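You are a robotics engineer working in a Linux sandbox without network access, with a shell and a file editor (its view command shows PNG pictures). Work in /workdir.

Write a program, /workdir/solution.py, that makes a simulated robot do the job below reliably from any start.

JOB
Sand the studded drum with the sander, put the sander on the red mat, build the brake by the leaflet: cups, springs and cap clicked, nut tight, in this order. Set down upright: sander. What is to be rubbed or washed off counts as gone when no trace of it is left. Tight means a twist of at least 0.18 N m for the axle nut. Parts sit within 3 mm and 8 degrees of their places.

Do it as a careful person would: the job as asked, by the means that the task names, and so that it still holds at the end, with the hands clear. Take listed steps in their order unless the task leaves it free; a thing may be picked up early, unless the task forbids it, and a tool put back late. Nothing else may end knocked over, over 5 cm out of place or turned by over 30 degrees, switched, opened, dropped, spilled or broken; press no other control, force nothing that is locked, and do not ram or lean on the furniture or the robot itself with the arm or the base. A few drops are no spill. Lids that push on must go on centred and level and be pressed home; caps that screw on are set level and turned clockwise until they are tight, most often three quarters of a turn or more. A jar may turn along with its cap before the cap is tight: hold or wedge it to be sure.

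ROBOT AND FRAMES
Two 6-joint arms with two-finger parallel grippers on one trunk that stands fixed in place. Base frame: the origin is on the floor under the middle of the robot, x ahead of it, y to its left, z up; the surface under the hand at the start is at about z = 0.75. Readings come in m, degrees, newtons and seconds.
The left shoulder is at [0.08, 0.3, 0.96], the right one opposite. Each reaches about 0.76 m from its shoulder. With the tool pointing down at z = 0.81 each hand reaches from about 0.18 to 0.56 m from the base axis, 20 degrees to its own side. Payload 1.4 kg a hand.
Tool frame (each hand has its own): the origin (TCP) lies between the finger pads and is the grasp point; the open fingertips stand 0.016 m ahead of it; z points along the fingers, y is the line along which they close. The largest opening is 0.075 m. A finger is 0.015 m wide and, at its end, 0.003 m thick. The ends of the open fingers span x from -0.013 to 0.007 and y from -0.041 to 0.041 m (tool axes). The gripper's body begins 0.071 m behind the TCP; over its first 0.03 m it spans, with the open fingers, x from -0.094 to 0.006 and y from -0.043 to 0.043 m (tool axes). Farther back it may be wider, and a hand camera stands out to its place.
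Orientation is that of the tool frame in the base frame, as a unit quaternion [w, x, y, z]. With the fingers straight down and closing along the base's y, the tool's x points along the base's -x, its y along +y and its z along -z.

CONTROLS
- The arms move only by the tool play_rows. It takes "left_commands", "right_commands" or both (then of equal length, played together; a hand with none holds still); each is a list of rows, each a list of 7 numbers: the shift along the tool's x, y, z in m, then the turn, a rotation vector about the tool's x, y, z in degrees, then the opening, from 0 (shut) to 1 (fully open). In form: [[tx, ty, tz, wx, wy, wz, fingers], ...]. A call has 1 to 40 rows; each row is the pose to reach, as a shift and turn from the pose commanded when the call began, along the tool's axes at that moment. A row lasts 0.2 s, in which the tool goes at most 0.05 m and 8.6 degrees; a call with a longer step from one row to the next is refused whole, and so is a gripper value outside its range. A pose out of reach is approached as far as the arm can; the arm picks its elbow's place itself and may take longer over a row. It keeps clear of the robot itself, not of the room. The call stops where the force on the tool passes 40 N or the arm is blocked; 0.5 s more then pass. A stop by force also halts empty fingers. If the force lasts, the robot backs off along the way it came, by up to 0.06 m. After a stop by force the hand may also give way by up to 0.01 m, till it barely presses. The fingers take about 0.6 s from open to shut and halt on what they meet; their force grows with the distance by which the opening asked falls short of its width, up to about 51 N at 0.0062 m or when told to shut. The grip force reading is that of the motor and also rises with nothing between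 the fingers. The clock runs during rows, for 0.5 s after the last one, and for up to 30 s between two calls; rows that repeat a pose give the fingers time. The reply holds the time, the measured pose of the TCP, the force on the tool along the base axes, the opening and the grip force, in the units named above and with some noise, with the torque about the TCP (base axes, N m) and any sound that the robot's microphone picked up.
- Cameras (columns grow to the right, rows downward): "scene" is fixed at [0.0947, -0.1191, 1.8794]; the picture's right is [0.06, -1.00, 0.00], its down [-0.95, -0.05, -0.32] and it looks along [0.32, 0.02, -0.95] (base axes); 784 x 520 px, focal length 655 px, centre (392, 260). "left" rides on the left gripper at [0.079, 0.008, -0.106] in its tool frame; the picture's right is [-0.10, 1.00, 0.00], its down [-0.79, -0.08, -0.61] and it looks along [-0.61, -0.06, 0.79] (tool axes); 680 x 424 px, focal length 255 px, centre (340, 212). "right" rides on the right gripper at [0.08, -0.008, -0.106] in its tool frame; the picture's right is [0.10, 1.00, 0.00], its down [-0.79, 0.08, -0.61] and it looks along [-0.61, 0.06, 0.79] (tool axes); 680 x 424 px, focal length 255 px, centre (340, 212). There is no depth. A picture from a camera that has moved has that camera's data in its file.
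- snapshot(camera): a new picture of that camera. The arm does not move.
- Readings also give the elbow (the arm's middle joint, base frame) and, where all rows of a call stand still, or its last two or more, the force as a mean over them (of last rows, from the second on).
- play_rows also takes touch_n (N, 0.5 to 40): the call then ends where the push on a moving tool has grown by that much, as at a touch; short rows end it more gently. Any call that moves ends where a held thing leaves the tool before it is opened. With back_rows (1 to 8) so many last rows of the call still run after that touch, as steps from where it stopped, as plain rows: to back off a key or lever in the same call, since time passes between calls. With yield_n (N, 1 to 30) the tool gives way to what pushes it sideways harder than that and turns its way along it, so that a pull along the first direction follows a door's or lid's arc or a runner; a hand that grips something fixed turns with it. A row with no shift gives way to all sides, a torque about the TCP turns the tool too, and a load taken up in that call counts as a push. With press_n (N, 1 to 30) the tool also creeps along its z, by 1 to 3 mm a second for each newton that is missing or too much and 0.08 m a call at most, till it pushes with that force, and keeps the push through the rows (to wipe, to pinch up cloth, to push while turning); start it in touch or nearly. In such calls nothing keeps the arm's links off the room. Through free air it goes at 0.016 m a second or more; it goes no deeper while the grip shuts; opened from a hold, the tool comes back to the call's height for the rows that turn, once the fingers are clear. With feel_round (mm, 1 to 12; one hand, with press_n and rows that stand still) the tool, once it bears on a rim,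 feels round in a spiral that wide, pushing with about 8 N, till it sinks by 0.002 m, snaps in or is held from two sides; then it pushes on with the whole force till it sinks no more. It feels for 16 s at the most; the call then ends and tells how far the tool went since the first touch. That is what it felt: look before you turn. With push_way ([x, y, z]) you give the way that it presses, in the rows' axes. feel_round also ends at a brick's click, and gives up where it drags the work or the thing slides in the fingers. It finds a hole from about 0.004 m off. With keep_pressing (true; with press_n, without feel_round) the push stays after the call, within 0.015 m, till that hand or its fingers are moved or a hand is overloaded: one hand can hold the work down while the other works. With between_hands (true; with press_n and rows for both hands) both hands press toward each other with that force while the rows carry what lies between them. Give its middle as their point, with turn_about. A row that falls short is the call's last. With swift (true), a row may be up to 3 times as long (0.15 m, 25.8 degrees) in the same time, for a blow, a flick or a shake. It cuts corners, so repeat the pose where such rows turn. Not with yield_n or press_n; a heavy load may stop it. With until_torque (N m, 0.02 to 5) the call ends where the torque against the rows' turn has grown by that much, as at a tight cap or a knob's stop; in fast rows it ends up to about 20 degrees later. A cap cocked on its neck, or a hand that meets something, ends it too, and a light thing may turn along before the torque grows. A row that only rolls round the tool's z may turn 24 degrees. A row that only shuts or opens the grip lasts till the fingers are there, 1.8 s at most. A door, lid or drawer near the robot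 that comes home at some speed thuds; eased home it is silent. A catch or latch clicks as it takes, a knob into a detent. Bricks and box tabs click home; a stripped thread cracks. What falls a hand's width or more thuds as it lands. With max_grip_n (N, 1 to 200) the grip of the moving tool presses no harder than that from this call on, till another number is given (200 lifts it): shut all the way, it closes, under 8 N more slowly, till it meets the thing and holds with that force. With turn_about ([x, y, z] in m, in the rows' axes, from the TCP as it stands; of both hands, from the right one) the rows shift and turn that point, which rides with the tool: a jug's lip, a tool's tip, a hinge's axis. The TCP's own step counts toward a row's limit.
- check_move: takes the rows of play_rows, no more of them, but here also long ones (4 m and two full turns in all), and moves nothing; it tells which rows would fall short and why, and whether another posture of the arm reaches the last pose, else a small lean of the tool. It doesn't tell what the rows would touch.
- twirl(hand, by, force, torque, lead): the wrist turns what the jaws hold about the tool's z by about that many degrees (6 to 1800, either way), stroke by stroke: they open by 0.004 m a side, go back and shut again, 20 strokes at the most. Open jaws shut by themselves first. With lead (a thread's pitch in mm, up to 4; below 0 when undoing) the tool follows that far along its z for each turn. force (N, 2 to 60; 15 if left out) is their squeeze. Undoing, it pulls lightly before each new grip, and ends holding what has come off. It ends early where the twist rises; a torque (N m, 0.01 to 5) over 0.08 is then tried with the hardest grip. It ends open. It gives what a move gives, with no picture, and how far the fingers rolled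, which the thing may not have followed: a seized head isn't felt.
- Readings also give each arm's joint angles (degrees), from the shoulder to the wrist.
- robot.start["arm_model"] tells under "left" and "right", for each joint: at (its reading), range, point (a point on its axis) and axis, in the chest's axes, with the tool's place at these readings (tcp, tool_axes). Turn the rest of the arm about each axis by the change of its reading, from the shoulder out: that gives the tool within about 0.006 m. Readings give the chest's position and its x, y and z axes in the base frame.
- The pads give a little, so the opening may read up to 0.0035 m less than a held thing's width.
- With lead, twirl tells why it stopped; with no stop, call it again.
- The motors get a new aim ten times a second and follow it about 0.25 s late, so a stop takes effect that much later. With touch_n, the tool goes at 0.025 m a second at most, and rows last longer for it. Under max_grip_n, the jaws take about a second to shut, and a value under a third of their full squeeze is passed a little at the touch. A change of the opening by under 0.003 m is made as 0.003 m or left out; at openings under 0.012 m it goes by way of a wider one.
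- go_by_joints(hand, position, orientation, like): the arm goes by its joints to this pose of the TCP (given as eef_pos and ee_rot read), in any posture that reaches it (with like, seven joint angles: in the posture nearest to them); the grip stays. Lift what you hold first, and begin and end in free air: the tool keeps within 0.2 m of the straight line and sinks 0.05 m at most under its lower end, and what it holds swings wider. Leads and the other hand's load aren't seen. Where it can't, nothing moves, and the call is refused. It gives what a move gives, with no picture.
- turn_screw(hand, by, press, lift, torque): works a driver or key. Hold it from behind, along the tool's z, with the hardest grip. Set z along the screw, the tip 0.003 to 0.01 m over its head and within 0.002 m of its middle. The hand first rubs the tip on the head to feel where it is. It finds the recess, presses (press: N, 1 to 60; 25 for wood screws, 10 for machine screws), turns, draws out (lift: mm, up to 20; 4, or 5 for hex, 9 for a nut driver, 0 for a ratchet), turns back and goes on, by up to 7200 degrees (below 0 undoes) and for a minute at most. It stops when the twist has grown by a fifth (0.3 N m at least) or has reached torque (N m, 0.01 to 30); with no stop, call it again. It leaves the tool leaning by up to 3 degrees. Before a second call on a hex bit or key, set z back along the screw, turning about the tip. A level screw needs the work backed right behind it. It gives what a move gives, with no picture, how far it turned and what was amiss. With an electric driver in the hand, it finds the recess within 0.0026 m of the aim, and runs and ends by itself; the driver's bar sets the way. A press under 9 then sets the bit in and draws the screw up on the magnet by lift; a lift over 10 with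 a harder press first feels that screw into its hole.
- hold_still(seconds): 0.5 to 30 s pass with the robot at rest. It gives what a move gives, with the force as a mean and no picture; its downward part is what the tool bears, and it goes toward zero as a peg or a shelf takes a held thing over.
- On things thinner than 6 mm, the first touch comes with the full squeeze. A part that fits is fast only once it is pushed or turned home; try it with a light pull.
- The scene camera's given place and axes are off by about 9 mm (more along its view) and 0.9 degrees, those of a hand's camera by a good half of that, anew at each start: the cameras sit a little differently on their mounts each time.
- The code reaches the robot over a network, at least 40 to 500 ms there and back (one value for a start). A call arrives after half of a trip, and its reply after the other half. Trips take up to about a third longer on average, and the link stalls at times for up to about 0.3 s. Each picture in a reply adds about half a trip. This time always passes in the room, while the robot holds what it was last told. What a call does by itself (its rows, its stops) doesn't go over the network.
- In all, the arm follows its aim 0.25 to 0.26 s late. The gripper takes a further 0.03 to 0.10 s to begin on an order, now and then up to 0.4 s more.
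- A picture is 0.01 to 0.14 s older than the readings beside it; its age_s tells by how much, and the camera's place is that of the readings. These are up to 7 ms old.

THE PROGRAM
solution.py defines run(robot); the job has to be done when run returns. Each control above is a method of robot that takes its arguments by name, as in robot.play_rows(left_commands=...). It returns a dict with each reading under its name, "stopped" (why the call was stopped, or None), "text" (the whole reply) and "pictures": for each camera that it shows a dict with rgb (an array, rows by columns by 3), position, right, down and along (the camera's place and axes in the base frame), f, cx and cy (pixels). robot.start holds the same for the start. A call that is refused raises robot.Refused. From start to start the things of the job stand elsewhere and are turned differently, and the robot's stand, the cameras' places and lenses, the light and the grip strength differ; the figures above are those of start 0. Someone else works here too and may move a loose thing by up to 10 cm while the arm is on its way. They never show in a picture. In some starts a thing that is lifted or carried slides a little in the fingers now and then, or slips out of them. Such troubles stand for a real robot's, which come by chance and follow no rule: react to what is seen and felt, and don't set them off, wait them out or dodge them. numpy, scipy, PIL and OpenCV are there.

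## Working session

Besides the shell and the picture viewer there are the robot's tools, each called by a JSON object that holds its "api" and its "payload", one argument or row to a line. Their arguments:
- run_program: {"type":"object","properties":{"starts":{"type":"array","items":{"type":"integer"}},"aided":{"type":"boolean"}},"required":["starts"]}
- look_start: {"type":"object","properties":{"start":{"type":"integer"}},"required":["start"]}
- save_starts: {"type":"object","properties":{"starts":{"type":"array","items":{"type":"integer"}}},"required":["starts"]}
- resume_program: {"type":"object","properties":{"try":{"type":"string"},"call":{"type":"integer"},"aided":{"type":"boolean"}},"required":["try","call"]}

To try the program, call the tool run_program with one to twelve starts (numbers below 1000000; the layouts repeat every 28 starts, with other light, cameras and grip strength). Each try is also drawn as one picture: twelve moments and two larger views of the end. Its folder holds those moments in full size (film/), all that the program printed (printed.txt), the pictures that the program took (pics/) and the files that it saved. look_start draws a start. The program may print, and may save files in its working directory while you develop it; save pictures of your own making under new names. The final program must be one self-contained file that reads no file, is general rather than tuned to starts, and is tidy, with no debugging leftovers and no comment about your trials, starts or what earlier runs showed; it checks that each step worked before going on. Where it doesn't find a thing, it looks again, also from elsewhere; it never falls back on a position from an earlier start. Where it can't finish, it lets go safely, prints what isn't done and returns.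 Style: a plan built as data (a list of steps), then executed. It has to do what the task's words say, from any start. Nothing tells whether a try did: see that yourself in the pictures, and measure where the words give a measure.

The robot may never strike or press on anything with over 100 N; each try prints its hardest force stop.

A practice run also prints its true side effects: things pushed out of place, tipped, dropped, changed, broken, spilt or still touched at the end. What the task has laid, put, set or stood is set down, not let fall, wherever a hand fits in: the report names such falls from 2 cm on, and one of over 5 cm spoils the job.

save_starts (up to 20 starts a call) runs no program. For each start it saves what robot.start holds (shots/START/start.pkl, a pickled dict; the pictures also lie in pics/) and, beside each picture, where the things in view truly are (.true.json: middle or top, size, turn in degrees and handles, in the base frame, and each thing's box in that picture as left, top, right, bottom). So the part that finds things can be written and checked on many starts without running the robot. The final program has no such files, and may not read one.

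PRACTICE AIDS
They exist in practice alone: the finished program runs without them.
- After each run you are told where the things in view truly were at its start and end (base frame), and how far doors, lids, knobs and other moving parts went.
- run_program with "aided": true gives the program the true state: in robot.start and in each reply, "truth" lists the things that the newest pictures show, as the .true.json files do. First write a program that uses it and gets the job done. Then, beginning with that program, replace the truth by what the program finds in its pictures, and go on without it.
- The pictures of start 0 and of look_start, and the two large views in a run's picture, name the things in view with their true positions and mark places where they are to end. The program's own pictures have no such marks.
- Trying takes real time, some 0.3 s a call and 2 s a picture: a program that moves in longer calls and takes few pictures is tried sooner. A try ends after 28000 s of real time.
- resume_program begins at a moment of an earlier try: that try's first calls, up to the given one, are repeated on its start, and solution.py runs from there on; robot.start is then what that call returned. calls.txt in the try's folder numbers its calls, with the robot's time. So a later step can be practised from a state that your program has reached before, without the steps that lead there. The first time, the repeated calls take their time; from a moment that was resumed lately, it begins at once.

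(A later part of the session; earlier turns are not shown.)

```bash
cd /workdir && cat src/g_hand.py src/h_room.py
```

```text
# ---------------------------------------------------------------------------------------------
# A hand: where it truly is, and how its soft, sticky joints are brought to a pose.
# ---------------------------------------------------------------------------------------------

FULL_OPENING = 75.0
JOINT_RANGE = np.array([[-140, -80, 24, -84, 8, -114], [165, 112, 170, 84, 172, 114]])
USUAL_TORQUES = np.array([0, 9, 5, 0.7, 0, 0])
PLAY = 0.18
ERROR_SIGMA = np.array([[1.0, 0.8, 0.8, 1.5, 1.8, 2.2],       # of the joints' zeros
                        [0.0, 0.03, 0.04, 0.15, 0.15, 0.2],   # of their bend under 1 N m
                        [0.04, 0.03, 0.02, 0.02, 0.04, 0.04]])  # of their backlash
ERROR_MEAN = np.array([[0.0] * 6, [0.0, 0.045, 0.03, 0.6, 0.7, 0.3], [0.16, 0.04, 0.0, 0.0, 0.07, 0.06]])
WOBBLE = np.array([0.05, 0.04, 0.05, 0.12, 0.12, 0.12])

# z; x of the edge on the camera's side and of the far edge; y of the inner and the outer face
FINGER_SECTIONS = [(-49, 6.3, -67.1, 3.1, 23.4), (-39, 6.3, -56.2, 2.6, 19.3), (-27, 6.3, -44.4, 2.0, 14.3),
                   (-15, 6.3, -33.5, 1.5, 9.0), (-3, 6.2, -23.1, 0.95, 6.0), (7, 6.2, -14.6, 0.5, 4.5),
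                   (14, 6.2, -8.6, 0.2, 3.2), (16, 5.5, -6.2, 0.3, 2.9), (17, 4.2, -4.1, 0.6, 2.3)]
FINGERS = {s: loft([[(x, s * y, z) for x, y in [(far, inner), (near, inner), (near, outer), (far, outer)][::s]]
                    for z, near, far, inner, outer in FINGER_SECTIONS], BLACK, ends=(0, 1)) for s in (1, -1)}
PALM = (prism(box(-95, 8, -66, 66), -84, -49, BLACK) + prism(box(-85, -10, -34, 34), -250, -84, BLACK)).faces


def read_pose(reply, side):
    pose = shift(*np.array(reply[f"{side}_eef_pos"]) * 1000 - BENCH)
    pose[:3, :3] = Rotation.from_quat(np.roll(reply[f"{side}_ee_rot"], -1)).as_matrix()
    return pose


class Gripper:
    """Where a hand, its fingers and its camera truly are, given the readings."""

    def __init__(self, belief, side, start):
        self.belief, self.side = belief, side
        self.mount = inv(read_pose(start, side)) @ Picture(start["pictures"][side]).told
        self.joints = np.delete(start[f"{side}_joint angles"], 2)
        self.slack = np.zeros(6)
        belief.reset((side, "errors"), ERROR_SIGMA.ravel(), ERROR_MEAN.ravel())
        belief.reset((side, "wobble"), WOBBLE)
        belief.reset((side, "foot"), [4.0, 3.0, 2.0, 0.3, 0.5, 0.0])
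        belief.reset((side, "mount"), [4.5, 3.5, 4.5, 0.3, 0.3, 0.3])
        belief.reset((side, "jaws"), [0.2])
        self.opening = FULL_OPENING
        self.weight, self.bears = 0.0, np.zeros(3)   # of the load, and where on the tool it hangs
        self.push = np.zeros(3)                      # the force that the tool is to put on what it touches
        self.read(start)

    def read(self, reply, way=()):
        """Takes in a reply; way: joint angles that the arm has passed since the last one."""
        joints = inverse(self.side, read_pose(reply, self.side))
        told = np.delete(reply[f"{self.side}_joint angles"], 2)
        if not np.abs(joints - told).max() < 0.5:
            joints = told
        steps = np.diff([self.joints, *way, joints], axis=0)
        for step in steps:
            self.slack = np.clip(self.slack + step / PLAY, -1, 1)
        kept = np.exp(-np.abs(steps).sum(0) / 12)
        self.belief.fade((self.side, "wobble"), kept, WOBBLE * np.sqrt(1 - kept ** 2))
        opening = reply[f"{self.side}_opening"] * 1000
        if opening != self.opening:
            self.belief.reset((self.side, "jaws"), [0.1 if opening > FULL_OPENING - 0.5 else 0.4 if opening else 3.0])
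        self.joints, self.opening = joints, opening
        self.force = np.array(reply[f"{self.side}_ft_force"])
        self.torque = np.array(reply[f"{self.side}_wrist_torque"])
        self.terms = self.error_terms(joints, self.slack)

    def burden(self, joints):
        """The torques on the joints from the load and from the push."""
        point = apply(forward(self.side, joints), self.bears)
        return joint_torques(self.side, joints, -self.weight * UP - self.push, point)

    def error_terms(self, joints, slack):
        torques = weight_torques(self.side, joints) + self.burden(joints) - USUAL_TORQUES
        return np.hstack([np.eye(6), np.diag(torques), -np.diag(slack)])

    def error(self, x):
        blocks = self.belief.blocks
        return self.terms @ x[blocks[self.side, "errors"]] + x[blocks[self.side, "wobble"]]

    def frame(self, x):
        links = link_poses(self.side, self.joints + self.error(x))
        motion, turns = np.zeros((6, len(x))), screws(self.side, links)
        motion[:, self.belief.blocks[self.side, "errors"]] = turns @ self.terms
        motion[:, self.belief.blocks[self.side, "wobble"]] = turns
        motion[:, self.belief.blocks[self.side, "foot"]] = adjoint(shift(*shoulder(self.side)))
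        return self.foot(x) @ links[-1], motion

    def foot(self, x):
        place = shift(*shoulder(self.side))
        return place @ step_pose(x[self.belief.blocks[self.side, "foot"]]) @ inv(place)

    def camera(self, x):
        return self.belief.stepped(x, (self.side, "mount"), self.frame(x), self.mount, shift(*self.mount[:3, 3]))

    def finger(self, sign, x):
        (pose, motion), block = self.frame(x), self.belief.blocks[self.side, "jaws"]
        motion[:3, block] = sign * pose[:3, 1:2] / 2
        return pose @ shift(y=sign * (self.opening + x[block][0]) / 2), motion

    @property
    def pose(self):
        return self.frame(self.belief.mean)[0]

    @property
    def eye(self):
        return self.camera(self.belief.mean)[0]

    @property
    def sights(self):
        return [Sight(shape, functools.partial(self.finger, sign)) for sign, shape in FINGERS.items()]


ROWS_PER_CALL, ROW_SHIFT, ROW_TURN = 40, 42.0, 7.5
FRICTION = np.array([0.35, 0.9, 0.6, 0.45, 0.45, 0.45])          # how far each joint trails its aim
STIFFNESS = np.array([1.4, 1.4, 1.4, 0.175, 0.175, 0.175])       # N m for each degree that it trails


class Failed(Exception):
    """A step did not work."""


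def between(first, second, share):
    """The pose that is a share of the way from one pose to another."""
    return first @ step_pose(share * pose_step(inv(first) @ second))


def row_count(first, second, pace):
    step = pose_step(inv(first) @ second)
    return max(np.linalg.norm(step[:3]) / min(pace, ROW_SHIFT), np.linalg.norm(step[3:]) / ROW_TURN)


class Hand(Gripper):
    def __init__(self, robot, belief, side):
        super().__init__(belief, side, robot.start)
        self.robot, self.aim, self.jaws, self.synced = robot, self.joints.copy(), FULL_OPENING, False
        self.ahead, self.bias = np.zeros(6), np.zeros(6)
        self.held, self.grasp, self.parked = None, None, False

    def joints_for(self, pose):
        """The readings at which the tool is truly at a pose."""
        joints = inverse(self.side, inv(self.foot(self.belief.mean)) @ pose)
        if np.isnan(joints).any():
            raise Failed(f"the {self.side} arm is too short")
        errors = self.belief.mean[self.belief.blocks[self.side, "errors"]]
        return joints - self.error(self.belief.mean) - (self.error_terms(joints, self.slack) - self.terms) @ errors

    def play(self, aims, jaws=None, **options):
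        """Sends joint aims as rows, and tells why the robot stopped, if it did."""
        self.jaws = self.jaws if jaws is None else float(np.clip(jaws, 0, FULL_OPENING))
        rows = []
        for last, aim in zip([self.aim, *aims], aims):
            count = int(row_count(forward(self.side, last), forward(self.side, aim), ROW_SHIFT) / 1.05) + 1
            rows += list(np.linspace(last, aim, count + 1)[1:])
        for first in range(0, len(rows), ROWS_PER_CALL):
            batch = np.clip(rows[first:first + ROWS_PER_CALL], JOINT_RANGE[0] - 4, JOINT_RANGE[1] + 3)
            origin = inv(forward(self.side, self.aim))
            commands = [[*pose_step(origin @ forward(self.side, aim)) / [1e3, 1e3, 1e3, 1, 1, 1], self.jaws / FULL_OPENING]
                        for aim in batch]
            reply = self.robot.play_rows(**{f"{self.side}_commands": np.array(commands).tolist()}, **options)
            way = list(itertools.accumulate(batch, lambda q, aim: np.clip(q, aim - FRICTION, aim + FRICTION),
                                            initial=self.joints))
            self.read(reply, way if not reply["stopped"] and np.abs(batch - self.aim).max() > 4 else ())
            self.aim, self.reply = batch[-1], reply
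            trouble = reply["stopped"] or next((reply[key] for key in reply if "out of reach" in key), None)
            if trouble:
                self.aim, self.synced = self.joints.copy(), False
                return trouble
        return None

    def sync(self):
        """In free air: gives the robot an aim outright, as its own is unknown after a stop."""
        if not self.synced:
            pose = forward(self.side, self.aim)
            quaternion = np.roll(Rotation.from_matrix(pose[:3, :3]).as_quat(), 1)
            self.read(self.robot.go_by_joints(hand=self.side, position=((pose[:3, 3] + BENCH) / 1000).tolist(),
                                              orientation=quaternion.tolist(), like=np.insert(self.aim, 2, 0).tolist()))
            self.synced = True

    def lead(self, way):
        """Aims that draw the joints along a way: each runs ahead by its friction and by its burden."""
        aims = []
        for last, joints in zip([self.joints, *way], way):
            self.ahead = np.clip(self.ahead + 6 * (joints - last), -FRICTION, FRICTION)
            aims.append(joints + self.ahead + self.bias - self.burden(joints) / STIFFNESS)
        return aims

    def follow(self, way, jaws=None, **options):
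        return self.play(self.lead(way), jaws, **options)

    def line(self, goal, pace=ROW_SHIFT, start=None):
        """The joint readings along a straight line to a pose."""
        start = self.pose if start is None else start
        count = max(1, int(np.ceil(row_count(start, goal, pace))))
        return [self.joints_for(between(start, goal, k / count)) for k in range(1, count + 1)]

    def go(self, goal, pace=ROW_SHIFT, jaws=None, **options):
        return self.follow(self.line(goal, pace), jaws, **options)

    def settle(self, goal, point=(0, 0, 0), tolerance=(1.0, 1.0), tries=6):
        """Brings a point of the tool to where a pose has it, within tolerances sideways and in height."""
        for attempt in range(tries + 1):
            miss = apply(goal, point) - apply(self.pose, point)
            off = np.hypot(*miss[:2]) / tolerance[0], abs(miss[2]) / tolerance[1]
            if max(off) < 1 or attempt == tries:
                return max(off)
            target = self.joints_for(goal)
            error = target - self.joints
            self.ahead = np.clip(np.where(error * self.ahead < 0, 0.4 * self.ahead, self.ahead) + 3 * error, -FRICTION, FRICTION)
            self.bias += np.where(np.abs(self.ahead) == FRICTION, 0.3 * error.clip(-1, 1), 0)
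            self.play([target + self.ahead + self.bias - self.burden(target) / STIFFNESS])

    def snapshot(self):
        return Picture(self.robot.snapshot(camera=self.side)["pictures"][self.side])


def tool_pose(position, yaw, pitch, roll=0.0):
    """The fingers point down, then are raised by pitch towards the heading yaw."""
    return shift(*position) @ rz(yaw) @ ry(180 - pitch) @ rz(roll)


# ---------------------------------------------------------------------------------------------
# Room: what stands in the arms' way, and ways round it.
# ---------------------------------------------------------------------------------------------


def cloud(faces, spacing=3.0):
    """Points all over some triangles."""
    counts = np.ceil(np.linalg.norm(faces - np.roll(faces, 1, 1), axis=2).max(1) / spacing + 1e-6).astype(int)
    points = []
    for n in np.unique(counts):
        shares = np.array([(i, j, n - i - j) for i in range(n + 1) for j in range(n + 1 - i)]) / n
        points.append((shares @ faces[counts == n]).reshape(-1, 3))
    points = np.concatenate(points)
    return points[np.unique(np.round(points / spacing * 1.2).astype(int), axis=0, return_index=True)[1]]


FINGER_CLOUDS = {s: np.r_[cloud(shape.faces[shape.faces[..., 2].min(1) > -4], 2.2), cloud(shape.faces, 7)]
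                 for s, shape in FINGERS.items()}
FINGER_CORNERS = np.unique(FINGERS[1].faces.reshape(-1, 3), axis=0)
HAND_BALLS = np.array([(x, y, -86, 15) for x in np.linspace(-81, -7, 6) for y in np.linspace(-30, 30, 5)]
                      + [(x, y, -62, 9) for x in np.linspace(-72, -3, 6) for y in (-25, 25)]
                      + [(-44, y, z, 38) for y, z in ((-12, -115), (12, -115), (0, -140), (0, -166))]
                      + [(x, 0, -114, 14) for x in (10, 30, 50)] + [(84, y, -112, 24) for y in (-8, 8)], float)
ARM_RADIUS = 42.0
PLATFORM = np.array([168.0, 132.0])   # x of the front edge and z of the top of the robot's own stand


def finger_points(opening):
    return np.concatenate([points + [0, s * opening / 2, 0] for s, points in FINGER_CLOUDS.items()])


def finger_height(poses, opening):
    """How high the fingers' lowest point is over the bench."""
    up = poses[..., 2, :3].copy()
    up[..., 1] = -np.abs(up[..., 1])
    return (up @ FINGER_CORNERS.T).min(-1) + up[..., 1] * opening / 2 + poses[..., 2, 3]


def way_back(pose):
    """The way back from a pose of the tool: as upright as the jaws allow."""
    closing = pose[..., :3, 1]
    return unit(UP - closing * closing[..., 2:])


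def backed(pose, distance):
    moved = pose.copy()
    moved[..., :3, 3] += way_back(pose) * distance
    return moved


def strain(joints):
    """The cost of a posture: near the arm's full stretch, near a joint's end, or far twisted."""
    room = np.minimum(joints - JOINT_RANGE[0], JOINT_RANGE[1] - joints)
    ends = (np.clip(1 - room / [20, 20, 35, 20, 20, 15], 0, 1) ** 2).sum(-1) * 3
    return np.nan_to_num(ends + np.abs(joints[..., 4] - 90) / 90 + np.abs(joints[..., 5]) / 150, nan=np.inf, posinf=np.inf)


class Room:
    """The obstacles for one hand, as points; load: points of what it holds, in the tool's frame."""

    def __init__(self, hand, points, load=np.zeros((0, 3))):
        self.side, self.load = hand.side, load
        self.unfoot, self.error = inv(hand.foot(hand.belief.mean)), hand.error(hand.belief.mean)
        self.tree = cKDTree(points, balanced_tree=False, compact_nodes=True)

    def gap(self, points, radii=0.0, far=20.0):
        bound = far + np.max(radii)
        distances = self.tree.query(points, eps=0.05, distance_upper_bound=bound)[0]
        return (distances.clip(0, bound) - radii).min(-1, initial=far)

    def joints(self, poses):
        """The joint angles for poses; NaN where the arm cannot take them or the hand meets the robot or the bench."""
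        joints = inverse(self.side, self.unfoot @ poses)
        both = np.stack([joints, joints - self.error])
        fits = np.asarray(((both > JOINT_RANGE[0] + 2) & (both < JOINT_RANGE[1] - 2)).all((0, -1)))
        centres, radii = apply(poses[fits], HAND_BALLS[:, :3]), HAND_BALLS[:, 3]
        stand = np.linalg.norm(np.maximum(centres[..., ::2] - PLATFORM, 0), axis=-1)
        foot = np.linalg.norm(np.maximum(centres - shoulder(self.side), [-np.inf, -np.inf, 0]), axis=-1) - 108
        fits[fits] = (np.minimum.reduce([stand, foot, centres[..., 2] + 8]) - radii).min(-1) > 3
        return np.where(fits[..., None], joints, np.nan)

    def arm_gap(self, poses, joints):
        elbow, wrist, swing = (link[..., :3, 3] for link in link_poses(self.side, joints)[2:5])
        centres = np.concatenate([np.linspace(elbow, wrist, 8), np.linspace(wrist, swing, 3)[1:]])
        return np.minimum(self.gap(np.moveaxis(centres, 0, -2), ARM_RADIUS),
                          self.gap(apply(poses, HAND_BALLS[:, :3]), HAND_BALLS[:, 3]))

    def free(self, poses, opening):
        """The least free space round the arm, the fingers and the load, for each of some poses."""
        joints = self.joints(poses)
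        points = apply(poses, np.r_[finger_points(opening)[::3], self.load])
        gaps = np.minimum.reduce([self.arm_gap(poses, np.nan_to_num(joints)), self.gap(points), points[..., 2].min(-1)])
        return np.where(np.isnan(joints).any(-1), -100.0, gaps)

    def bounds(self, poses, opening):
        """What speaks against the tool's being at poses, as far as the arm and the bench go."""
        height = finger_height(poses, opening)
        costs, open_ones = np.full(height.shape, np.inf), (height > -0.6) & (poses[..., 2, 2] < -0.1)
        costs[open_ones] = strain(self.joints(poses[open_ones])) + np.clip(1 - height[open_ones] / 1.5, 0, None) / 2
        open_ones = costs < np.inf
        costs[open_ones] += np.where(np.isnan(self.joints(backed(poses[open_ones], 25))).any(-1), np.inf, 0)
        return costs

    def crowding(self, pose, opening):
        """What speaks against a pose, and the way to it, for the things around."""
        arm = self.arm_gap(pose, self.joints(pose))
        if arm < 3:
            return np.inf
        fingers = self.gap(apply(np.stack([pose, backed(pose, 10)]), finger_points(opening)), far=6).min()
        return np.inf if fingers < 1.4 else 2 * max(1 - arm / 15, 0) + 2 * max(1 - fingers / 5, 0)

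    def raised(self, pose, height):
        """The pose at no less than a height, drawn in or out as far as the arm needs."""
        outward = unit((pose[:3, 3] - shoulder(self.side)) * [1, 1, 0])
        poses = np.array([shift(*UP * max(height - pose[2, 3], 0) - back * outward) @ pose
                          for back in (0, 15, -15, 30, -30, 50, -50, 75, -75, 100, 140)] + [pose])
        return poses[np.isnan(self.joints(poses)).any(1).argmin()]

    def clear_of(self, pose, distance):
        """The pose drawn back from a grasp by a distance, or by as much of it as the arm can."""
        poses = np.array([backed(pose, share * distance) for share in (1, 0.85, 0.7, 0.5, 0.3, 0)])
        return poses[np.isnan(self.joints(poses)).any(1).argmin()]

    def stretch(self, first, second):
        """Poses between two, evenly spread in the joints."""
        ends = inverse(self.side, self.unfoot @ np.stack([first, second]))
        if np.isnan(ends).any():
            return second[None]
        count = int(max(row_count(first, second, 20), np.abs(ends[1] - ends[0]).max() / 5)) + 1
        return inv(self.unfoot) @ forward(self.side, np.linspace(*ends, count + 1)[1:])

    def way(self, start, goal, opening, margin=18.0):
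        """Poses that lead to a goal, as low as the room allows; None if there is no way."""
        ends = np.stack([start, goal])
        spaces = self.free(ends, opening)
        if spaces[1] < -5:
            return None
        for height in [None, *np.arange(ends[:, 2, 3].min() + 25, 380, 25)]:
            stops = [start, goal] if height is None else [start, self.raised(start, height), self.raised(goal, height), goal]
            poses = np.concatenate([self.stretch(*pair) for pair in itertools.pairwise(stops)])
            distances = np.linalg.norm(poses[:, None, :3, 3] - ends[:, :3, 3], axis=2)
            needed = np.where(spaces > -100, spaces - 3 + 0.25 * distances, np.where(distances < 30, -100, margin))
            if (self.free(poses, opening) >= needed.min(1).clip(None, margin)).all():
                return poses
        return None
```

```bash
cd /workdir && cat src/i_kinds.py src/j_cell.py src/k_route.py
```

```text
# ---------------------------------------------------------------------------------------------
# Kinds of things, and the ways to take hold of them.
# ---------------------------------------------------------------------------------------------


@dataclass(eq=False)
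class Grasp:
    pose: np.ndarray    # of the tool, in the thing's frame
    width: float
    cost: float = 0.0
    last: float = 0.0   # the further cost of fitting the thing with this grasp
    above: float = 0.0  # how far above its seat the thing has to be let go


@functools.cache
def pinch(floor, pitch, depth=11.0):
    """The tool at a pitch, gripping the z axis `depth` ahead of the TCP, with the fingertips down to floor."""
    pose = ry(180 - pitch) @ shift(z=-depth)
    return shift(z=floor - apply(pose, FINGER_CORNERS)[:, 2].min()) @ pose


PITCHES = (0, 10, 20, 28, 35, 42, 48, 54, 61, 66)


def upright_grasps(width, floor, depth=11.0, **costs):
    return [Grasp(pinch(floor, pitch, depth), width, **costs) for pitch in PITCHES]


def spins(count):
    return rz(np.arange(count) * 360 / count)


@dataclass(eq=False)
class Kind:
    name: str
    shape: Shape
    turns: np.ndarray   # under which it looks the same
    grasps: list = ()
    spare: float = 12.0  # how much wider than itself the jaws come down on it
    weight: float = 0.0

    def points(self):
        return cloud(self.shape.faces, 1.6 if np.ptp(self.shape.faces) < 150 else 2.2)

    def middle(self):
        return (self.points.min(0) + self.points.max(0)) / 2


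def shoe_grasps(face):
    """Across the rim and lining; face: -1 for the shoe that lies turned over."""
    return [Grasp(rz(face * angle) @ shift(y=-69.8 * face) @ rz(way) @ pinch(3.6, pitch), 6.0, abs(angle) / 80)
            for angle in (-26, -13, 13, 26) for way in (0, 180) for pitch in PITCHES[:-2]]


def spring_grasps():
    """The coil has six flats; a grip on two of them cannot roll."""
    rolls = {30: 0.0, 90: 0.0, 50: 1.0, 72: 1.0, 108: 1.0, 0: 1.5}
    return [Grasp(shift(x) @ rx(roll) @ pinch(floor, pitch, 13), 9.6, abs(x) / 60 + (3 + floor) / 3 + rolls[abs(roll)],
                  0.0 if abs(roll) == 30 else np.inf)
            for roll in {sign * roll for roll in rolls for sign in (1, -1)}
            for x in (0, -12, -20) for floor in (-3, -1.5) for pitch in PITCHES[1:]]


PLATE = Kind("plate", PLATE_SHAPE, spins(1))
RACK = Kind("rack", RACK_SHAPE, spins(2))
STAND = Kind("stand", STAND_SHAPE, spins(2))
MAT = Kind("red mat", MAT_SHAPE, spins(2))
SANDER = Kind("sander", SANDER_SHAPE, spins(2), upright_grasps(28, 17, 6))
CYLINDER = Kind("wheel cylinder", CYLINDER_SHAPE, spins(2),
                [Grasp(shift(x, 0, 16) @ rx(tilt) @ pinch(-8 if abs(tilt) < 20 else -4, pitch, 9), 21.7,
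                       abs(tilt) / 60 + abs(x) / 6, 0.0 if abs(tilt) < 30 and not x else np.inf)
                 for x in (0, -12) for tilt in (0, -12, 12, -22, 22, -35, 35) for pitch in PITCHES])
RIGHT_SHOE = Kind("right shoe", SHOE_SHAPE, spins(1), shoe_grasps(1))
LEFT_SHOE = Kind("left shoe", SHOE_SHAPE.placed(rx(180)), spins(1), shoe_grasps(-1))
CUP = Kind("cup", CUP_SHAPE, spins(24),
           [grasp for floor in (2.5, 5) for grasp in upright_grasps(17, floor, cost=floor / 10)]
           + upright_grasps(17, 8, 13, cost=1.0, last=2.0, above=5.5))
SPRING = Kind("spring", SPRING_SHAPE, spins(2), spring_grasps(), 7.0)
BEARING = Kind("bearing", BEARING_SHAPE, spins(24), upright_grasps(42, 2.5) + upright_grasps(42, 7, cost=0.5))
SPACER = Kind("spacer", SPACER_SHAPE, spins(24), upright_grasps(26.7, 20, 6))
DRUM = Kind("drum", DRUM_SHAPE, spins(4), upright_grasps(55.6, 71, 5))
WASHER = Kind("washer", WASHER_SHAPE, spins(24), upright_grasps(32, 0.3), 8.0)
NUT = Kind("nut", NUT_SHAPE, spins(6), upright_grasps(21.8, 2.5))
CAP = Kind("cap", CAP_SHAPE, spins(24), upright_grasps(49.7, 10, 8))


# ---------------------------------------------------------------------------------------------
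# The cell: both hands and all known things; looking and travelling.
# ---------------------------------------------------------------------------------------------

LEAFLET = cloud(prism(box(150, 260, -230, 230), 0, 270, GREY).faces, 8)
LOOSE_IN_HAND = np.array([0.5, 0.1, 0.5, 1.0, 2.5, 0.7])


class Cell:
    def __init__(self, robot):
        self.robot, self.belief = robot, Belief()
        self.hands = [Hand(robot, self.belief, side) for side in SIDES]
        self.things, self.plate = [], None

    def add(self, kind, pose, sigma):
        self.things.append(Thing(self.belief, kind, pose, sigma))
        return self.things[-1]

    def other(self, hand):
        return self.hands[1 - self.hands.index(hand)]

    def room(self, hand, without=()):
        points = [apply(thing.pose, thing.kind.points) for thing in self.things
                  if thing not in without and not isinstance(thing.holder, Hand)]
        points.append(apply(self.plate.pose, LEAFLET) if self.plate else np.zeros((1, 3)))
        held = hand.held
        load = apply(inv(hand.pose) @ held.pose, held.kind.points[::len(held.kind.points) // 250 + 1]) if held else np.zeros((0, 3))
        return Room(hand, np.concatenate(points), load)

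    def travel(self, hand, goal, jaws=None):
        """Goes to a pose by a free way."""
        if not self.other(hand).parked:
            self.park(self.other(hand))
        self.move(hand, goal, jaws)

    def move(self, hand, goal, jaws=None):
        opening = hand.opening if jaws is None else max(jaws, hand.opening)
        way = self.room(hand).way(hand.pose, goal, opening)
        if way is None:
            raise Failed(f"no free way for the {hand.side} hand")
        joints = [hand.joints_for(pose) for pose in way]
        hand.parked = False
        trouble = hand.follow(joints + joints[-1:], jaws)
        if trouble:
            raise Failed(f"the {hand.side} hand was stopped: {trouble}")

    def park(self, hand):
        s = SIDES[hand.side]
        self.move(hand, tool_pose([260, s * 580, 220], s * 55, 28))
        hand.parked = True

    def slid(self, picture, camera, sight, reach):
        """The unknowns, changed so that a sight lies where its whole outline fits best."""
        belief = self.belief
        (pose,), chain = belief.relative(belief.mean, camera, [sight])
        outline = Outline(picture, sight.shape, pose)
        slopes = outline.slopes(pose) @ chain
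        linked = slopes @ belief.cov
        return belief.mean + linked.T @ np.linalg.solve(linked @ slopes.T + 30 * np.eye(len(slopes)),
                                                        outline.across @ outline.slide(reach)[0])

    def look(self, hand, things, reach=0, picture=None):
        """Takes a picture and sharpens the belief by it; tells whether the things were where they are thought to be."""
        picture = picture or hand.snapshot()
        if hand.held in things:
            hand.held.loosen(LOOSE_IN_HAND)
        eye = inv(hand.eye)
        near = [thing for thing in self.things if thing not in things
                and picture.shows(apply(eye @ thing.pose, thing.kind.points[::40])).any()]
        hiders = np.concatenate([apply(hand.pose, PALM)] + [apply(thing.pose, thing.kind.shape.faces) for thing in near])
        start = self.slid(picture, hand.camera, things[0].sight, reach) if reach else None
        fit = self.belief.fit(picture, hand.camera, [thing.sight for thing in things] + hand.sights, hiders, start=start)
        good = fit.surprise < 8 and all(score > 0.42 or count < 15 for score, count in zip(fit.scores, fit.counts))
        if good:
            self.belief.accept(fit)
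        DEBUG(self, hand, picture, things, fit, good)
        return good


# ---------------------------------------------------------------------------------------------
# Routes: which hand takes a thing by which grasp, and where it is set down for a new grasp.
# ---------------------------------------------------------------------------------------------

REGRASP_COST = 1.5
FREE_BENCH = box(-215, 100, -420, 340)   # in the plate's frame
BEARING_TOP, COIL_FLAT = 12.0, 4.8
ACROSS_BEARING = ((0, 6.5), (0, -6.5), (8, 0), (-8, 0))


@dataclass
class Leg:
    """One carry: the thing counts as lying at `source` for the grasp, and is put at `target`."""
    hand: Hand
    grasp: Grasp
    source: np.ndarray
    target: np.ndarray
    final: bool


class Holds:
    """The cost of holding a thing at each of some places by each hand and grasp; rough until it is checked."""

    def __init__(self, rooms, pairs, places, spare, costs=0.0, final=False):
        self.rooms, self.pairs, self.places = rooms, pairs, places
        self.openings = np.minimum([grasp.width + spare for _, grasp in pairs], FULL_OPENING)
        self.tools = places[:, :, None] @ np.array([grasp.pose for _, grasp in pairs])
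        self.tools[..., 2, 3] += [grasp.above * final for _, grasp in pairs]
        self.costs = np.zeros(self.tools.shape[:3]) + costs
        for hand, room in rooms.items():
            own = np.array([pair[0] is hand for pair in pairs])
            self.costs[..., own] += room.bounds(self.tools[:, :, own], self.openings[own])
        self.checked = self.costs == np.inf
        self.best = self.costs.min(1)

    def turn(self, place, pair):
        return self.costs[place, :, pair].argmin()

    def pose(self, place, pair):
        return self.places[place, self.turn(place, pair)]

    def check(self, place, pair):
        """Makes a cost exact; tells whether it was so already."""
        key = place, self.turn(place, pair), pair
        if self.checked[key]:
            return True
        self.costs[key] += self.rooms[self.pairs[pair][0]].crowding(self.tools[key], self.openings[pair]) - 0.15
        self.checked[key], self.best[place, pair] = True, self.costs[place, :, pair].min()
        return False


def bench_spots(cell, thing, level):
    """Open places on the bench, each with its cost; level: the thing's pose as it lies there."""
    others = np.concatenate([apply(other.pose, other.kind.points[::4])[:, :2] for other in cell.things if other is not thing])
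    size = np.linalg.norm(thing.kind.points - thing.kind.middle, axis=1).max()
    low, high = FREE_BENCH[0] + size / 3, FREE_BENCH[2] - size / 3
    grid = apply(cell.plate.pose, np.mgrid[low[0]:high[0]:15, low[1]:high[1]:15, 0:1].reshape(3, -1).T)[:, :2]
    space = cKDTree(others).query(grid)[0] - size
    reach = np.min([np.abs(np.linalg.norm(grid - shoulder(side)[:2], axis=1) - 380) for side in SIDES], 0)
    costs = np.clip(1 - space / 45, 0, None)
    level = shift(*-apply(level, thing.kind.middle)[:2]) @ level
    spots, taken = [], []
    for k in np.argsort(costs + reach / 400):
        if space[k] > 8 and len(taken) < 10 and all(np.linalg.norm(grid[k] - place) > 70 for place in taken):
            taken.append(grid[k])
            yaws = np.arange(0, 360 / (2 if thing.kind in (CYLINDER, SANDER) else 1), 30) if len(thing.kind.turns) < 4 else [0]
            spots += [(shift(*grid[k]) @ rz(yaw) @ level, costs[k]) for yaw in yaws]
    return spots


def spots_for(cell, thing):
    """Where a thing can be set down for a new grasp."""
    kind = thing.kind
    lying = shift(z=5.2) @ rx(72) if kind is SPRING else shift(z=-kind.shape.faces[..., 2].min())
    spots = bench_spots(cell, thing, lying)
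    if kind is CYLINDER:
        spots += [(cell.plate.pose @ shift(x, y, DECK) @ rz(yaw), 0.5)
                  for x in (-30, 30) for y in (-42, 42) for yaw in range(0, 180, 15)]
    if kind is SPRING:
        spots += [(shift(*apply(other.pose, [0, 0, BEARING_TOP + COIL_FLAT])) @ rz(yaw) @ shift(*aside) @ rx(roll), 0.3)
                  for other in cell.things if other.kind is BEARING and not other.holder
                  for roll, end in ((0, 180), (60, 360)) for yaw in range(0, end, 30) for aside in ACROSS_BEARING]
    return spots


def route(cell, thing, goals, grasps=None):
    """The first leg of the best way to bring a thing to one of some poses, fitting it by one of some grasps."""
    kind, holder = thing.kind, thing.holder
    rooms = {hand: cell.room(hand, [thing]) for hand in cell.hands}
    pairs = [(hand, grasp) for hand in cell.hands for grasp in kind.grasps]
    if holder in cell.hands:
        pairs.append((holder, replace(holder.grasp, pose=inv(thing.pose) @ holder.pose)))
    own_costs = np.array([grasp.cost for _, grasp in pairs])
    last_costs = np.array([grasp.last for _, grasp in pairs])
    ends = Holds(rooms, pairs, np.array([goals]), 3, last_costs, True)
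    first = Holds(rooms, pairs, (thing.pose @ kind.turns)[None], kind.spare, own_costs)
    if holder in cell.hands:
        first.costs[:], first.checked[:] = np.inf, True
        first.costs[0, 0, -1] = 0
        first.best = first.costs.min(1)
    spots, spot_costs = zip(*spots_for(cell, thing))
    stops = Holds(rooms, pairs, np.array(spots)[:, None] @ kind.turns, kind.spare)
    retake = np.where(np.arange(len(pairs)) < 2 * len(kind.grasps), own_costs, np.inf)
    for count in itertools.count():
        to_go, tables = ends.best[0], []
        for _ in range(3):
            takes = stops.best + (retake + to_go)
            puts = stops.best + (takes.min(1) + spot_costs + REGRASP_COST)[:, None]
            tables.append((to_go, takes, puts))
            to_go = np.minimum(to_go, puts.min(0))
        pair = (first.best[0] + to_go).argmin()
        total = first.best[0, pair] + to_go[pair]
        if total == np.inf:
            raise Failed(f"no way to bring the {kind.name}")
        steps = [(first, 0, pair)]
        for direct, takes, puts in tables[::-1]:
            if puts[:, pair].min() < direct[pair]:
                spot = puts[:, pair].argmin()
                steps += [(stops, spot, pair), (stops, spot, takes[spot].argmin())]
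                pair = steps[-1][2]
        steps.append((ends, 0, pair))
        if all([holds.check(place, pair) for holds, place, pair in steps]):
            holds, place, pair = steps[1]
            LOG("route", kind.name, total, count, *[f"{pairs[p][0].side[0]}{p % len(kind.grasps)}@{h.pose(s, p)[:3, 3].round().astype(int)}:{h.best[s, p]:.1f}" for h, s, p in steps])
            return Leg(*pairs[pair], first.pose(0, pair), holds.pose(place, pair), holds is ends)
```

```bash
cd /workdir && cat src/l_moves.py tmp/harness.py tmp/run8.py tmp/build.sh tmp/last.sh tmp/tools.py tmp/off.py tmp/feas.py tmp/redo.py; cat tmp/a.py
```

```text
# ---------------------------------------------------------------------------------------------
# Taking, setting down, fitting and pressing.
# ---------------------------------------------------------------------------------------------

GRIP_POINT = np.array([0.0, 0.0, 11.0])
RESTING = np.array([2.0, 2.0, 0.3, 0.1, 0.1, 3.0])


def take(cell, thing, leg):
    hand, grasp = leg.hand, leg.grasp
    thing.base = thing.base @ inv(thing.pose) @ leg.source
    jaws = min(grasp.width + thing.kind.spare, FULL_OPENING)

    def at(back):
        return backed(thing.pose @ grasp.pose, back)

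    cell.travel(hand, cell.room(hand).clear_of(at(0), 50), min(jaws + 20, FULL_OPENING))
    if not cell.look(hand, [thing], 24):
        raise Failed(f"the {thing.kind.name} is not where it was")
    hand.go(at(24), 12, jaws)
    cell.look(hand, [thing])
    hand.settle(at(22), GRIP_POINT, (2.0, 4), 3)
    hand.go(at(0), 6)
    hand.settle(at(0), GRIP_POINT, (1.8, 1.2))
    off = pose_step(inv(hand.pose) @ at(0))
    hand.play([hand.aim], 0)
    LOG("took", thing.kind.name, hand.side, "off", off, "opening", hand.opening, hand.force)
    if not -5 < hand.opening - grasp.width < 3:
        raise Failed(f"the {thing.kind.name} is not in the hand")
    hand.held, hand.grasp = thing, grasp
    pivot = shift(*GRIP_POINT) @ ry(angle_of(*(way_back(hand.pose) @ hand.pose[:3, :3])[[2, 0]]))
    thing.put(step_pose(off * [1, 0, 1, 0, 1, 0]) @ inv(grasp.pose), [1.0, 0.4, 1.0, 1.0, 1.5, 1.0], hand, pivot)
    hand.weight, hand.bears = thing.kind.weight, apply(thing.base, thing.kind.middle)
    hand.go(cell.room(hand).raised(hand.pose, hand.pose[2, 3] + 35), 12)
    cell.look(hand, [thing])


def let_go(hand, spare):
    hand.weight, hand.push = 0.0, np.zeros(3)
    hand.follow([hand.joints])
    hand.play([hand.aim], hand.opening + spare)
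    hand.held = hand.grasp = None


def tool_for(hand, pose):
    """The pose of the tool at which what it holds is at a pose."""
    return pose @ inv(hand.held.pose) @ hand.pose


def set_down(cell, hand, pose):
    thing = hand.held
    cell.travel(hand, tool_for(hand, shift(z=25) @ pose))
    cell.look(hand, [thing])
    hand.go(tool_for(hand, shift(z=5) @ pose), 8)
    hand.settle(tool_for(hand, shift(z=4) @ pose), GRIP_POINT, (2, 2), 3)
    hand.push = -1.5 * UP
    hand.go(tool_for(hand, shift(z=-1) @ pose), 3)
    miss = (thing.pose - pose)[:3, 3]
    LOG("down", miss, hand.force)
    let_go(hand, thing.kind.spare)
    thing.put(shift(*miss[:2]) @ pose, RESTING)
    hand.go(cell.room(hand).clear_of(hand.pose, 35), 12)
    cell.look(hand, [thing], 16)


def fetch(cell, thing, goals):
    """Takes a thing so that it can be brought to one of some poses; gives that last leg."""
    for _ in range(10):
        leg = route(cell, thing, goals)
        if leg.hand.held is not thing:
            take(cell, thing, leg)
        elif leg.final:
            return leg
        else:
            set_down(cell, leg.hand, leg.target)
    raise Failed(f"no good hold on the {thing.kind.name}")


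def insert(cell, hand, goal, entry, depth=0.0, point=None, marks=(), tries=12):
    """Lowers the held thing into a pose on the plate; it first meets its mate `entry` above that."""
    thing, plate = hand.held, cell.plate
    point = thing.kind.middle if point is None else point

    def at(height, aside=(0, 0)):
        return tool_for(hand, plate.pose @ shift(*aside, height) @ goal)

    def off():
        return apply(inv(plate.pose) @ thing.pose, point) - apply(goal, point)

    cell.travel(hand, at(entry + 20))
    cell.look(hand, [plate, thing, *marks])
    hand.go(at(entry + 5), 8)
    cell.look(hand, [plate, thing, *marks])
    for attempt in range(tries):
        hand.push = np.zeros(3)
        hand.settle(at(entry + 2), apply(inv(hand.pose) @ thing.pose, point), (0.7, 2), 5)
        before = off()
        hand.push = -2.0 * UP
        hand.follow([hand.joints_for(at(entry + h)) for h in (0, -2, -2)])
        LOG("tap", before, off(), pose_step(inv(plate.pose @ goal) @ thing.pose)[3:], hand.force)
        if off()[2] < max(entry - 3.5, depth + 1.2):
            break
    else:
        raise Failed(f"the {thing.kind.name} does not go in")
    hand.go(at(depth - 1), 5)
    LOG("in", off(), hand.force)
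    cell.look(hand, [plate, thing, *marks])
    LOG("in", off(), pose_step(inv(plate.pose @ goal) @ thing.pose)[3:])


def bear_down(hand, forces=(10, 16, 22, 28)):
    """Pushes down ever harder; tells whether something clicked."""
    joints = hand.joints.copy()
    for force in forces:
        hand.push = -force * UP
        trouble = hand.follow([joints, joints])
        LOG("bear", force, trouble, hand.force, hand.joints - joints)
        if hand.reply.get("heard") or trouble:
            break
    clicked = bool(hand.reply.get("heard"))
    hand.push = np.zeros(3)
    hand.follow([hand.joints] * 2)
    return clicked


def press(cell, thing, point):
    """Presses a point of a thing down with the shut fingertips."""
    options = []
    poses = (shift(*apply(thing.pose, point)) @ spins(24)[:, None] @ np.array([pinch(0, pitch, 15) for pitch in PITCHES])).reshape(-1, 4, 4)
    for hand in cell.hands:
        room = cell.room(hand, [thing])
        for pose, bound in zip(poses, room.bounds(poses, 0.0)):
            if bound < np.inf:
                give = joint_torques(hand.side, room.joints(pose), UP, pose[:3, 3]) / STIFFNESS
                options.append((bound + 5 * np.abs(give).max() + hand.parked / 2, hand, room, pose))
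    options.sort(key=lambda option: option[0])
    cost, hand, _, goal = min(((bound + room.crowding(pose, 0.0), hand, room, pose) for bound, hand, room, pose in options[:40]),
                              key=lambda option: option[0])
    LOG("press", cost, hand.side, lean(goal))
    cell.travel(hand, shift(z=20) @ goal, 0)
    cell.look(hand, [cell.plate, thing])
    hand.go(shift(z=4) @ goal, 8)
    hand.settle(shift(z=3) @ goal, (0, 0, 15), (1, 2))
    hand.bears, hand.push = np.array([0, 0, 16.0]), -2 * UP
    hand.go(goal, 3)
    clicked = bear_down(hand)
    hand.go(cell.room(hand).clear_of(hand.pose, 35), 12)
    hand.sync()
    return clicked


import pickle as _pk, time as _time, traceback as _tb
np.set_printoptions(precision=2,suppress=True,linewidth=200)
class Rec:
    """logs all calls"""
    def __init__(s,robot):
        s._r=robot; s.start=robot.start; s.Refused=robot.Refused; s.f=open('calls.pkl','wb'); s.n=0; s.truth=robot.start.get('truth'); s.note('start',{},robot.start)
    def note(s,name,kw,r=None):
        if isinstance(r,dict) and r.get('pictures'):
            r=dict(r); r['pictures']={k:{**{a:b for a,b in v.items() if a!='rgb'},'png':cv2.imencode('.png',v['rgb'])[1]} for k,v in r['pictures'].items()}
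        _pk.dump((name,kw,r),s.f); s.f.flush()
    def __getattr__(s,name):
        fn=getattr(s._r,name)
        def call(**kw):
            s.n+=1
            try: r=fn(**kw)
            except s.Refused as e: s.note(name,kw,str(e)); raise
            s.note(name,kw,r)
            if r.get('truth'): s.truth=r['truth']
            if r.get('heard'): LOG('HEARD',r['heard'])
            return r
        return call
TRUTH=True
_DBG=dict(n=0,robot=None,pics=True)
def LOG(*a):
    print(f"[{_DBG['robot'].n}]",*[f'{x:.1f}' if isinstance(x,float) else x.round(1) if isinstance(x,np.ndarray) else x for x in a],file=_DBG['log'],flush=True)
def DEBUG(cell,hand,pic,things,fit,good):
    n=_DBG['robot'].n
    LOG('look',hand.side[0],*[f'{t.kind.name}:{s:.2f}/{c}' for t,s,c in zip(things,fit.scores,fit.counts)],f'f{min(fit.scores[-2:]):.2f} s{fit.surprise:.1f}','' if good else 'BAD')
    eye=inv(hand.camera(fit.mean)[0]); items=[(s.shape,eye@s.frame(fit.mean)[0]) for s in [t.sight for t in things]+hand.sights]
    faces=np.concatenate([apply(p,s.faces) for s,p in items]); px=[]
    for s,p in items[:-2]:
        P=apply(p,s.points[s.edges(inv(p)[:3,3])]); P=P[P[:,2]>10]; px.append(pic.project(P[~hidden(P,faces,2.5)]))
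    if TRUTH: LOG('   T',*[(t['name'][:6],(np.array(t['centre'])*1000-BENCH).astype(int).tolist(),t['yaw'],t['tilt']) for t in _DBG['robot'].truth or [] if 'centre' in t and any(th.kind.name.split()[-1] in t['name'] and np.linalg.norm(np.array(t['centre'])*1000-BENCH-apply(th.pose,th.kind.middle))<30 for th in things if th.kind is not PLATE)])
    _DBG['robot'].note('overlay',dict(n=n,px=px,good=good,side=hand.side,names=[t.kind.name for t in things]))
def start_dev(robot):
    robot=Rec(robot); _DBG['robot']=robot; _DBG['log']=open('log.txt','w'); return robot
def truth_pose(t):
    key='centre' if 'centre' in t else 'top'; p=np.array(t[key])*1000-BENCH; n=t['name']; T=shift(p[0],p[1],0)@rz(t['yaw'])
    if n=='relined shoe':
        T=shift(z=14)@T@rx(t['tilt'])@rz(90)@shift(.8,39,0)
        return (LEFT_SHOE,T@rx(180)) if t['tilt']>90 else (RIGHT_SHOE,T)
    if n=='return spring': return SPRING,(shift(z=16.2)@T if t['tilt']<30 else shift(z=5.3)@T@shift(y=-3.8)@rx(72))
    K={'hold-down cup':CUP,'wheel bearing':BEARING,'spacer tube':SPACER,'axle washer':WASHER,'axle nut':NUT,'dust cap':CAP,'sander':SANDER,'studded drum':DRUM,'wheel cylinder':CYLINDER,'red mat':MAT}.get(n)
    return K,(shift(z=12)@T if K is WASHER else T)
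def save_state(cell,name):
    r=cell.robot
    for h in cell.hands: h.robot=None
    cell.robot=None
    class P(_pk.Pickler):
        def persistent_id(s,o):
            if isinstance(o,Kind): return ('K',next(k for k,v in globals().items() if v is o and k.isupper()))
            if isinstance(o,type) and o.__name__ in globals() and globals()[o.__name__] is o and o.__module__==Kind.__module__: return ('K',o.__name__)
    with open(f'state_{r.n+_DBG["n"]}.pkl','wb') as f: P(f).dump(cell)
    cell.robot=r
    for h in cell.hands: h.robot=r
    LOG('saved',name,r.n+_DBG['n'])
def load_state(robot,path):
    class U(_pk.Unpickler):
        def persistent_load(s,p): return globals()[p[1]]
    cell=U(open(path,'rb')).load(); cell.robot=robot
    for h in cell.hands: h.robot=robot
    return cell
def aided_cell(robot):
    cell=Cell(robot); T={}
    def upd():
        for t in robot.truth: T.setdefault((t['name'],tuple(t.get('centre',t.get('top')))),t)
    upd()
    for h in cell.hands: h.go(shift(z=50)@h.pose@ry(-15)); h.sync(); cell.park(h)
    robot.snapshot(camera='scene'); upd()
    for t in T.values():
        K,P=truth_pose(t)
        if K: cell.add(K,P,[6,6,.3,.01,.01,2] if K is not SPRING else [6,6,.4,3,3,2])
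    W=next(t for t in cell.things if t.kind is WASHER).pose@rz(90); W[2,3]=0
    cell.add(STAND,W,[3,3,.1,.01,.01,1]); cell.add(RACK,W@shift(250,235),[4,4,.2,.01,.01,1])
    cell.washer=first(cell,WASHER); cell.plate=P=cell.add(PLATE,W@shift(180,35),[3,3,.7,.01,.01,.3])
    for h in cell.hands:
        az=heading(P.pose[:3,3]-shoulder(h.side)); n=0
        for yaw,pitch,side,dist in [(0,15,0,150),(30,25,20,130),(-30,25,-20,130),(0,35,0,110),(0,0,0,130)]:
            g=tool_pose([0,0,0],az+yaw,pitch)@rx(side); g[:3,3]=P.pose[:3,3]+[0,0,70]-g[:3,:3]@[25,0,dist]
            if cell.room(h).free(g[None],75)[0]<18: continue
            cell.travel(h,g); p=h.snapshot()
            if not n: cell.belief.accept(cell.belief.fit(p,h.camera,h.sights,apply(h.pose,PALM),(8,5,3,2,1.3,.9,.7)))
            n+=cell.look(h,[P],50 if n<3 else 0,p)
        cell.park(h)
    return cell
def first(cell,K): return next(t for t in cell.things if t.kind is K and t.holder is None)
Z=DECK+14.7; R24=spins(24)
def fit_part(cell,K,goals,entry,pt=None,click=None,above=None):
    P=cell.plate; th=min((t for t in cell.things if t.kind is K and t.holder is not P),key=lambda t:t.pose[0,3])
    leg=fetch(cell,th,P.pose@np.array(goals)); h=leg.hand; goal=inv(P.pose)@leg.target; above=leg.grasp.above
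    LOG('grasp',pose_step(leg.grasp.pose)); save_state(cell,K.name+' held')
    insert(cell,h,goal,entry,above,pt); done=click is None
    if not done and not above: done=bear_down(h)
    pose=inv(P.pose)@th.pose; let_go(h,5); th.put(shift(*(pose-goal)[:2,3],0 if done else 1)@goal,[.7,.7,1,1,1,1],P)
    h.go(cell.room(h).clear_of(h.pose,40),12); h.sync(); cell.look(h,[P,th]); LOG('end',pose_step(inv(P.pose@goal)@th.pose))
    if not done: press(cell,th,click)
    save_state(cell,K.name)
def run(robot):
    robot=start_dev(robot); cell=aided_cell(robot); save_state(cell,'cal')
    try:
        fit_part(cell,CYLINDER,[shift(POCKET,0,DECK)@rz(a) for a in (90,-90)],4)
        fit_part(cell,RIGHT_SHOE,[shift(z=Z)],11,(0,-56.4,0)); fit_part(cell,LEFT_SHOE,[shift(z=Z)],11,(0,56.4,0))
        for s in (-1,1): fit_part(cell,CUP,shift(HOLD_DOWN[0],s*HOLD_DOWN[1],Z+1.8)@R24,8.3,click=(0,0,12))
        for s in (1,-1): fit_part(cell,SPRING,[shift(s*37,0,Z+7.8)@rz(a) for a in (90,-90)],7,(0,0,-13),click=(0,0,4.8))
    except Exception: LOG(_tb.format_exc())
#!/bin/bash
cd /workdir; cat src/[a-z]_*.py tmp/harness.py "$@" > solution.py
#!/bin/bash
# last.sh [run] [ns] [opts]: log + overlays
cd /workdir; R=${1:--}; [ "$R" = "-" ] && R=$(ls runs | tail -1); cat runs/$R/log.txt
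python - <<PY
import sys; sys.path.insert(0,'tmp')
from ov import *
ov('$R',${2:-None},${3:-cols=5,size=240})
PY
import sys,json,glob,pickle,os,time
import numpy as np,cv2
sys.path.insert(0,'/workdir/tmp')
from mont import mont
np.set_printoptions(precision=2,suppress=True,linewidth=200)
G={}
for f in sorted(glob.glob('/workdir/src/[a-z]_*.py')): exec(compile(open(f).read(),f,'exec'),globals())
def load(f):
    c=json.load(open(f.replace('.png','.json'))); c['rgb']=cv2.imread(f)[...,::-1]; p=Picture(c); p.file=f; return p
def overlay(pic,items,zoom=3,crop=None,flip=True,margin=20,col=None,vis=True):
    """items: list of (shape,pose in camera)"""
    faces=[apply(p,s.faces) for s,p in items]
    px=[]
    for k,(s,p) in enumerate(items):
        i=s.edges(inv(p)[:3,3]); P=apply(p,s.points[i]); P=P[P[:,2]>10]
        if vis: P=P[~hidden(P,np.concatenate(faces),2.5)]
        px.append(pic.project(P))
    if crop is None:
        a=px[0] if len(px[0]) else np.array([[340,212.]]); crop=[*(np.maximum(a.min(0)-margin,0)).astype(int),*np.minimum(a.max(0)+margin,pic.size).astype(int)]
    x0,y0,x1,y1=crop
    if x1<=x0+2 or y1<=y0+2: x0,y0,x1,y1=0,0,*pic.size
    im=cv2.resize(pic.rgb[y0:y1,x0:x1,::-1],None,fx=zoom,fy=zoom,interpolation=cv2.INTER_CUBIC)
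    cols=[(0,255,0),(255,0,255),(255,255,0),(0,200,255),(255,100,0)]
    for k,a in enumerate(px):
        for q in a: cv2.circle(im,tuple((((q-[x0,y0]+0.5)*zoom-0.5)*16).round().astype(int).tolist()),10 if zoom<5 else 16,cols[k%5],-1,cv2.LINE_AA,4)
    return np.ascontiguousarray(im[::-1,::-1]) if flip else im
def finger_blind(pic,side):
    g=cv2.GaussianBlur(pic.rgb,(0,0),1).astype(int)
    m=np.zeros(g.shape[:2],np.uint8)
    for poly in ([[270,175],[282,200],[280,424],[100,424],[110,310]],[[412,165],[398,190],[400,424],[580,424],[580,300]]):
        poly=np.array(poly)
        if side=='right': poly[:,0]=679-poly[:,0]
        cv2.fillPoly(m,[poly],1)
    m[310:]=1
    pic.blind=m
def read_pose(r,side):
    q=r[side+'_ee_rot']; T=np.eye(4); T[:3,:3]=Rotation.from_quat([*q[1:],q[0]]).as_matrix(); T[:3,3]=np.array(r[side+'_eef_pos'])*1000-BENCH; return T
def snaps(run,tag=None):
    L=pickle.load(open(f'runs/{run}/log.pkl','rb')); out=[]; last=L[0]['r']
    for l in L:
        if l['kind']=='snap':
            p=Picture(l['pic']); p.side=l['side']; p.tag=l['tag']; p.r=last; p.l=l
            if tag is None or l['tag']==tag: out.append(p)
        else: last=l['r']
    return out
def show(p,crop=None,zoom=1,flip=True,gamma=1):
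    im=p.rgb[...,::-1]
    if crop is not None: im=im[crop[1]:crop[3],crop[0]:crop[2]]
    if gamma!=1: im=(255*(im/255.)**gamma).astype(np.uint8)
    if flip: im=im[::-1,::-1]
    return cv2.resize(im,None,fx=zoom,fy=zoom,interpolation=cv2.INTER_CUBIC)
def calls(run):
    out=[]
    with open(glob.glob(f'/workdir/runs/{run}*/calls.pkl')[0] if '_' not in run else f'/workdir/runs/{run}/calls.pkl','rb') as f:
        while True:
            try: c=pickle.load(f)
            except Exception: break
            out.append(c)
    return out
def unpack(v): return {**v,'rgb':cv2.imdecode(v['png'],1)}
from tools import *
import tools
exec(open('tmp/harness.py').read(),globals())
from types import SimpleNamespace as NS
from lay import truth
import re
def offline(s):
    d=pickle.load(open(f'shots/{s}/start.pkl','rb')); cell=Cell(NS(start=d))
    for t in truth(s):
        K,P=truth_pose(t)
        if K: cell.add(K,P,[6,6,.3,.01,.01,2])
    W=next(t for t in cell.things if t.kind is WASHER).pose@rz(90); W[2,3]=0
    cell.add(STAND,W,[3]*6); cell.add(RACK,W@shift(250,235),[4]*6); cell.plate=cell.add(PLATE,W@shift(180,35),[1]*6)
    cell.washer=next(t for t in cell.things if t.kind is WASHER)
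    return cell
LOG=lambda *a: print(*[f'{x:.1f}' if isinstance(x,float) else x for x in a],flush=True)

tools.LOG=LOG
from off import *
Z=DECK+14.7
R24=spins(24)
SEQ=[(CYLINDER,[shift(POCKET,0,DECK)@rz(a) for a in (90,-90)]),(RIGHT_SHOE,[shift(z=Z)]),(LEFT_SHOE,[shift(z=Z)]),
 *[(CUP,shift(HOLD_DOWN[0],s*HOLD_DOWN[1],Z+1.8)@R24) for s in (-1,1)],
 *[(SPRING,[shift(s*37,0,Z+7.8)@rz(a) for a in (90,-90)]) for s in (1,-1)],
]
quiet=len(sys.argv)>2
for s in eval(sys.argv[1]):
    cell=offline(s); P=cell.plate; o=[]; t0=time.time()
    for K,goals in SEQ:
        th=next((t for t in cell.things if t.kind is K and t.holder is None),None)
        if th is None: continue
        msg=[]
        if quiet: tools.LOG=lambda *a: msg.extend(a)
        t=time.time()
        try: leg=route(cell,th,P.pose@np.array(goals)); r=f'{msg[2]:.0f}'+"'"*((len(msg)-6)//2) if quiet else ''
        except Failed as e: r='FAIL'
        if not quiet: print('    ',r,round(time.time()-t,1))
        o.append(K.name[:3]+':'+r); th.put(goals[0],[1]*6,P)
    print(s,*o,round(time.time()-t0),flush=True)
from off import *
import tools
for k in ('_pk','_DBG','load_state'): setattr(tools,k,globals()[k])
def pic_at(run,n):
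    k=0
    for name,kw,r in calls(run):
        if name not in('overlay','start'): k+=1
        if k==n and name=='snapshot': return Picture(unpack(next(iter(r['pictures'].values()))))
def state(run,n): return load_state(None,f'/workdir/runs/{run}/state_{n}.pkl')
def view(cell,h,pic,things,zoom=6,margin=15):
    eye=inv(h.eye); return overlay(pic,[(t.kind.shape,eye@t.pose) for t in things]+[(s.shape,eye@s.frame(cell.belief.mean)[0]) for s in h.sights],zoom,margin=margin)
def dbg(cell,hand,pic,things,fit,good): print('look',*[f'{t.kind.name}:{s:.2f}/{c}' for t,s,c in zip(things,fit.scores,fit.counts)],f's{fit.surprise:.1f}',good)
tools.DEBUG=dbg
from redo import *
ims=[]
for sig in ([0]*6,[2,.3,2,4,4,2],[4,.3,4,8,8,4]):
    cell=state('023_start24',55); h=cell.hands[0]; th=h.held; pic=pic_at('023_start24',55)
    th.loosen(np.array(sig)); cell.look(h,[th],0,pic); print(pose_step(rz(29)@th.pose),np.sqrt(np.diag(cell.belief.cov))[cell.belief.blocks[th]])
    ims.append(view(cell,h,pic,[th]))
mont(ims,'tmp/m1.png',3)
```

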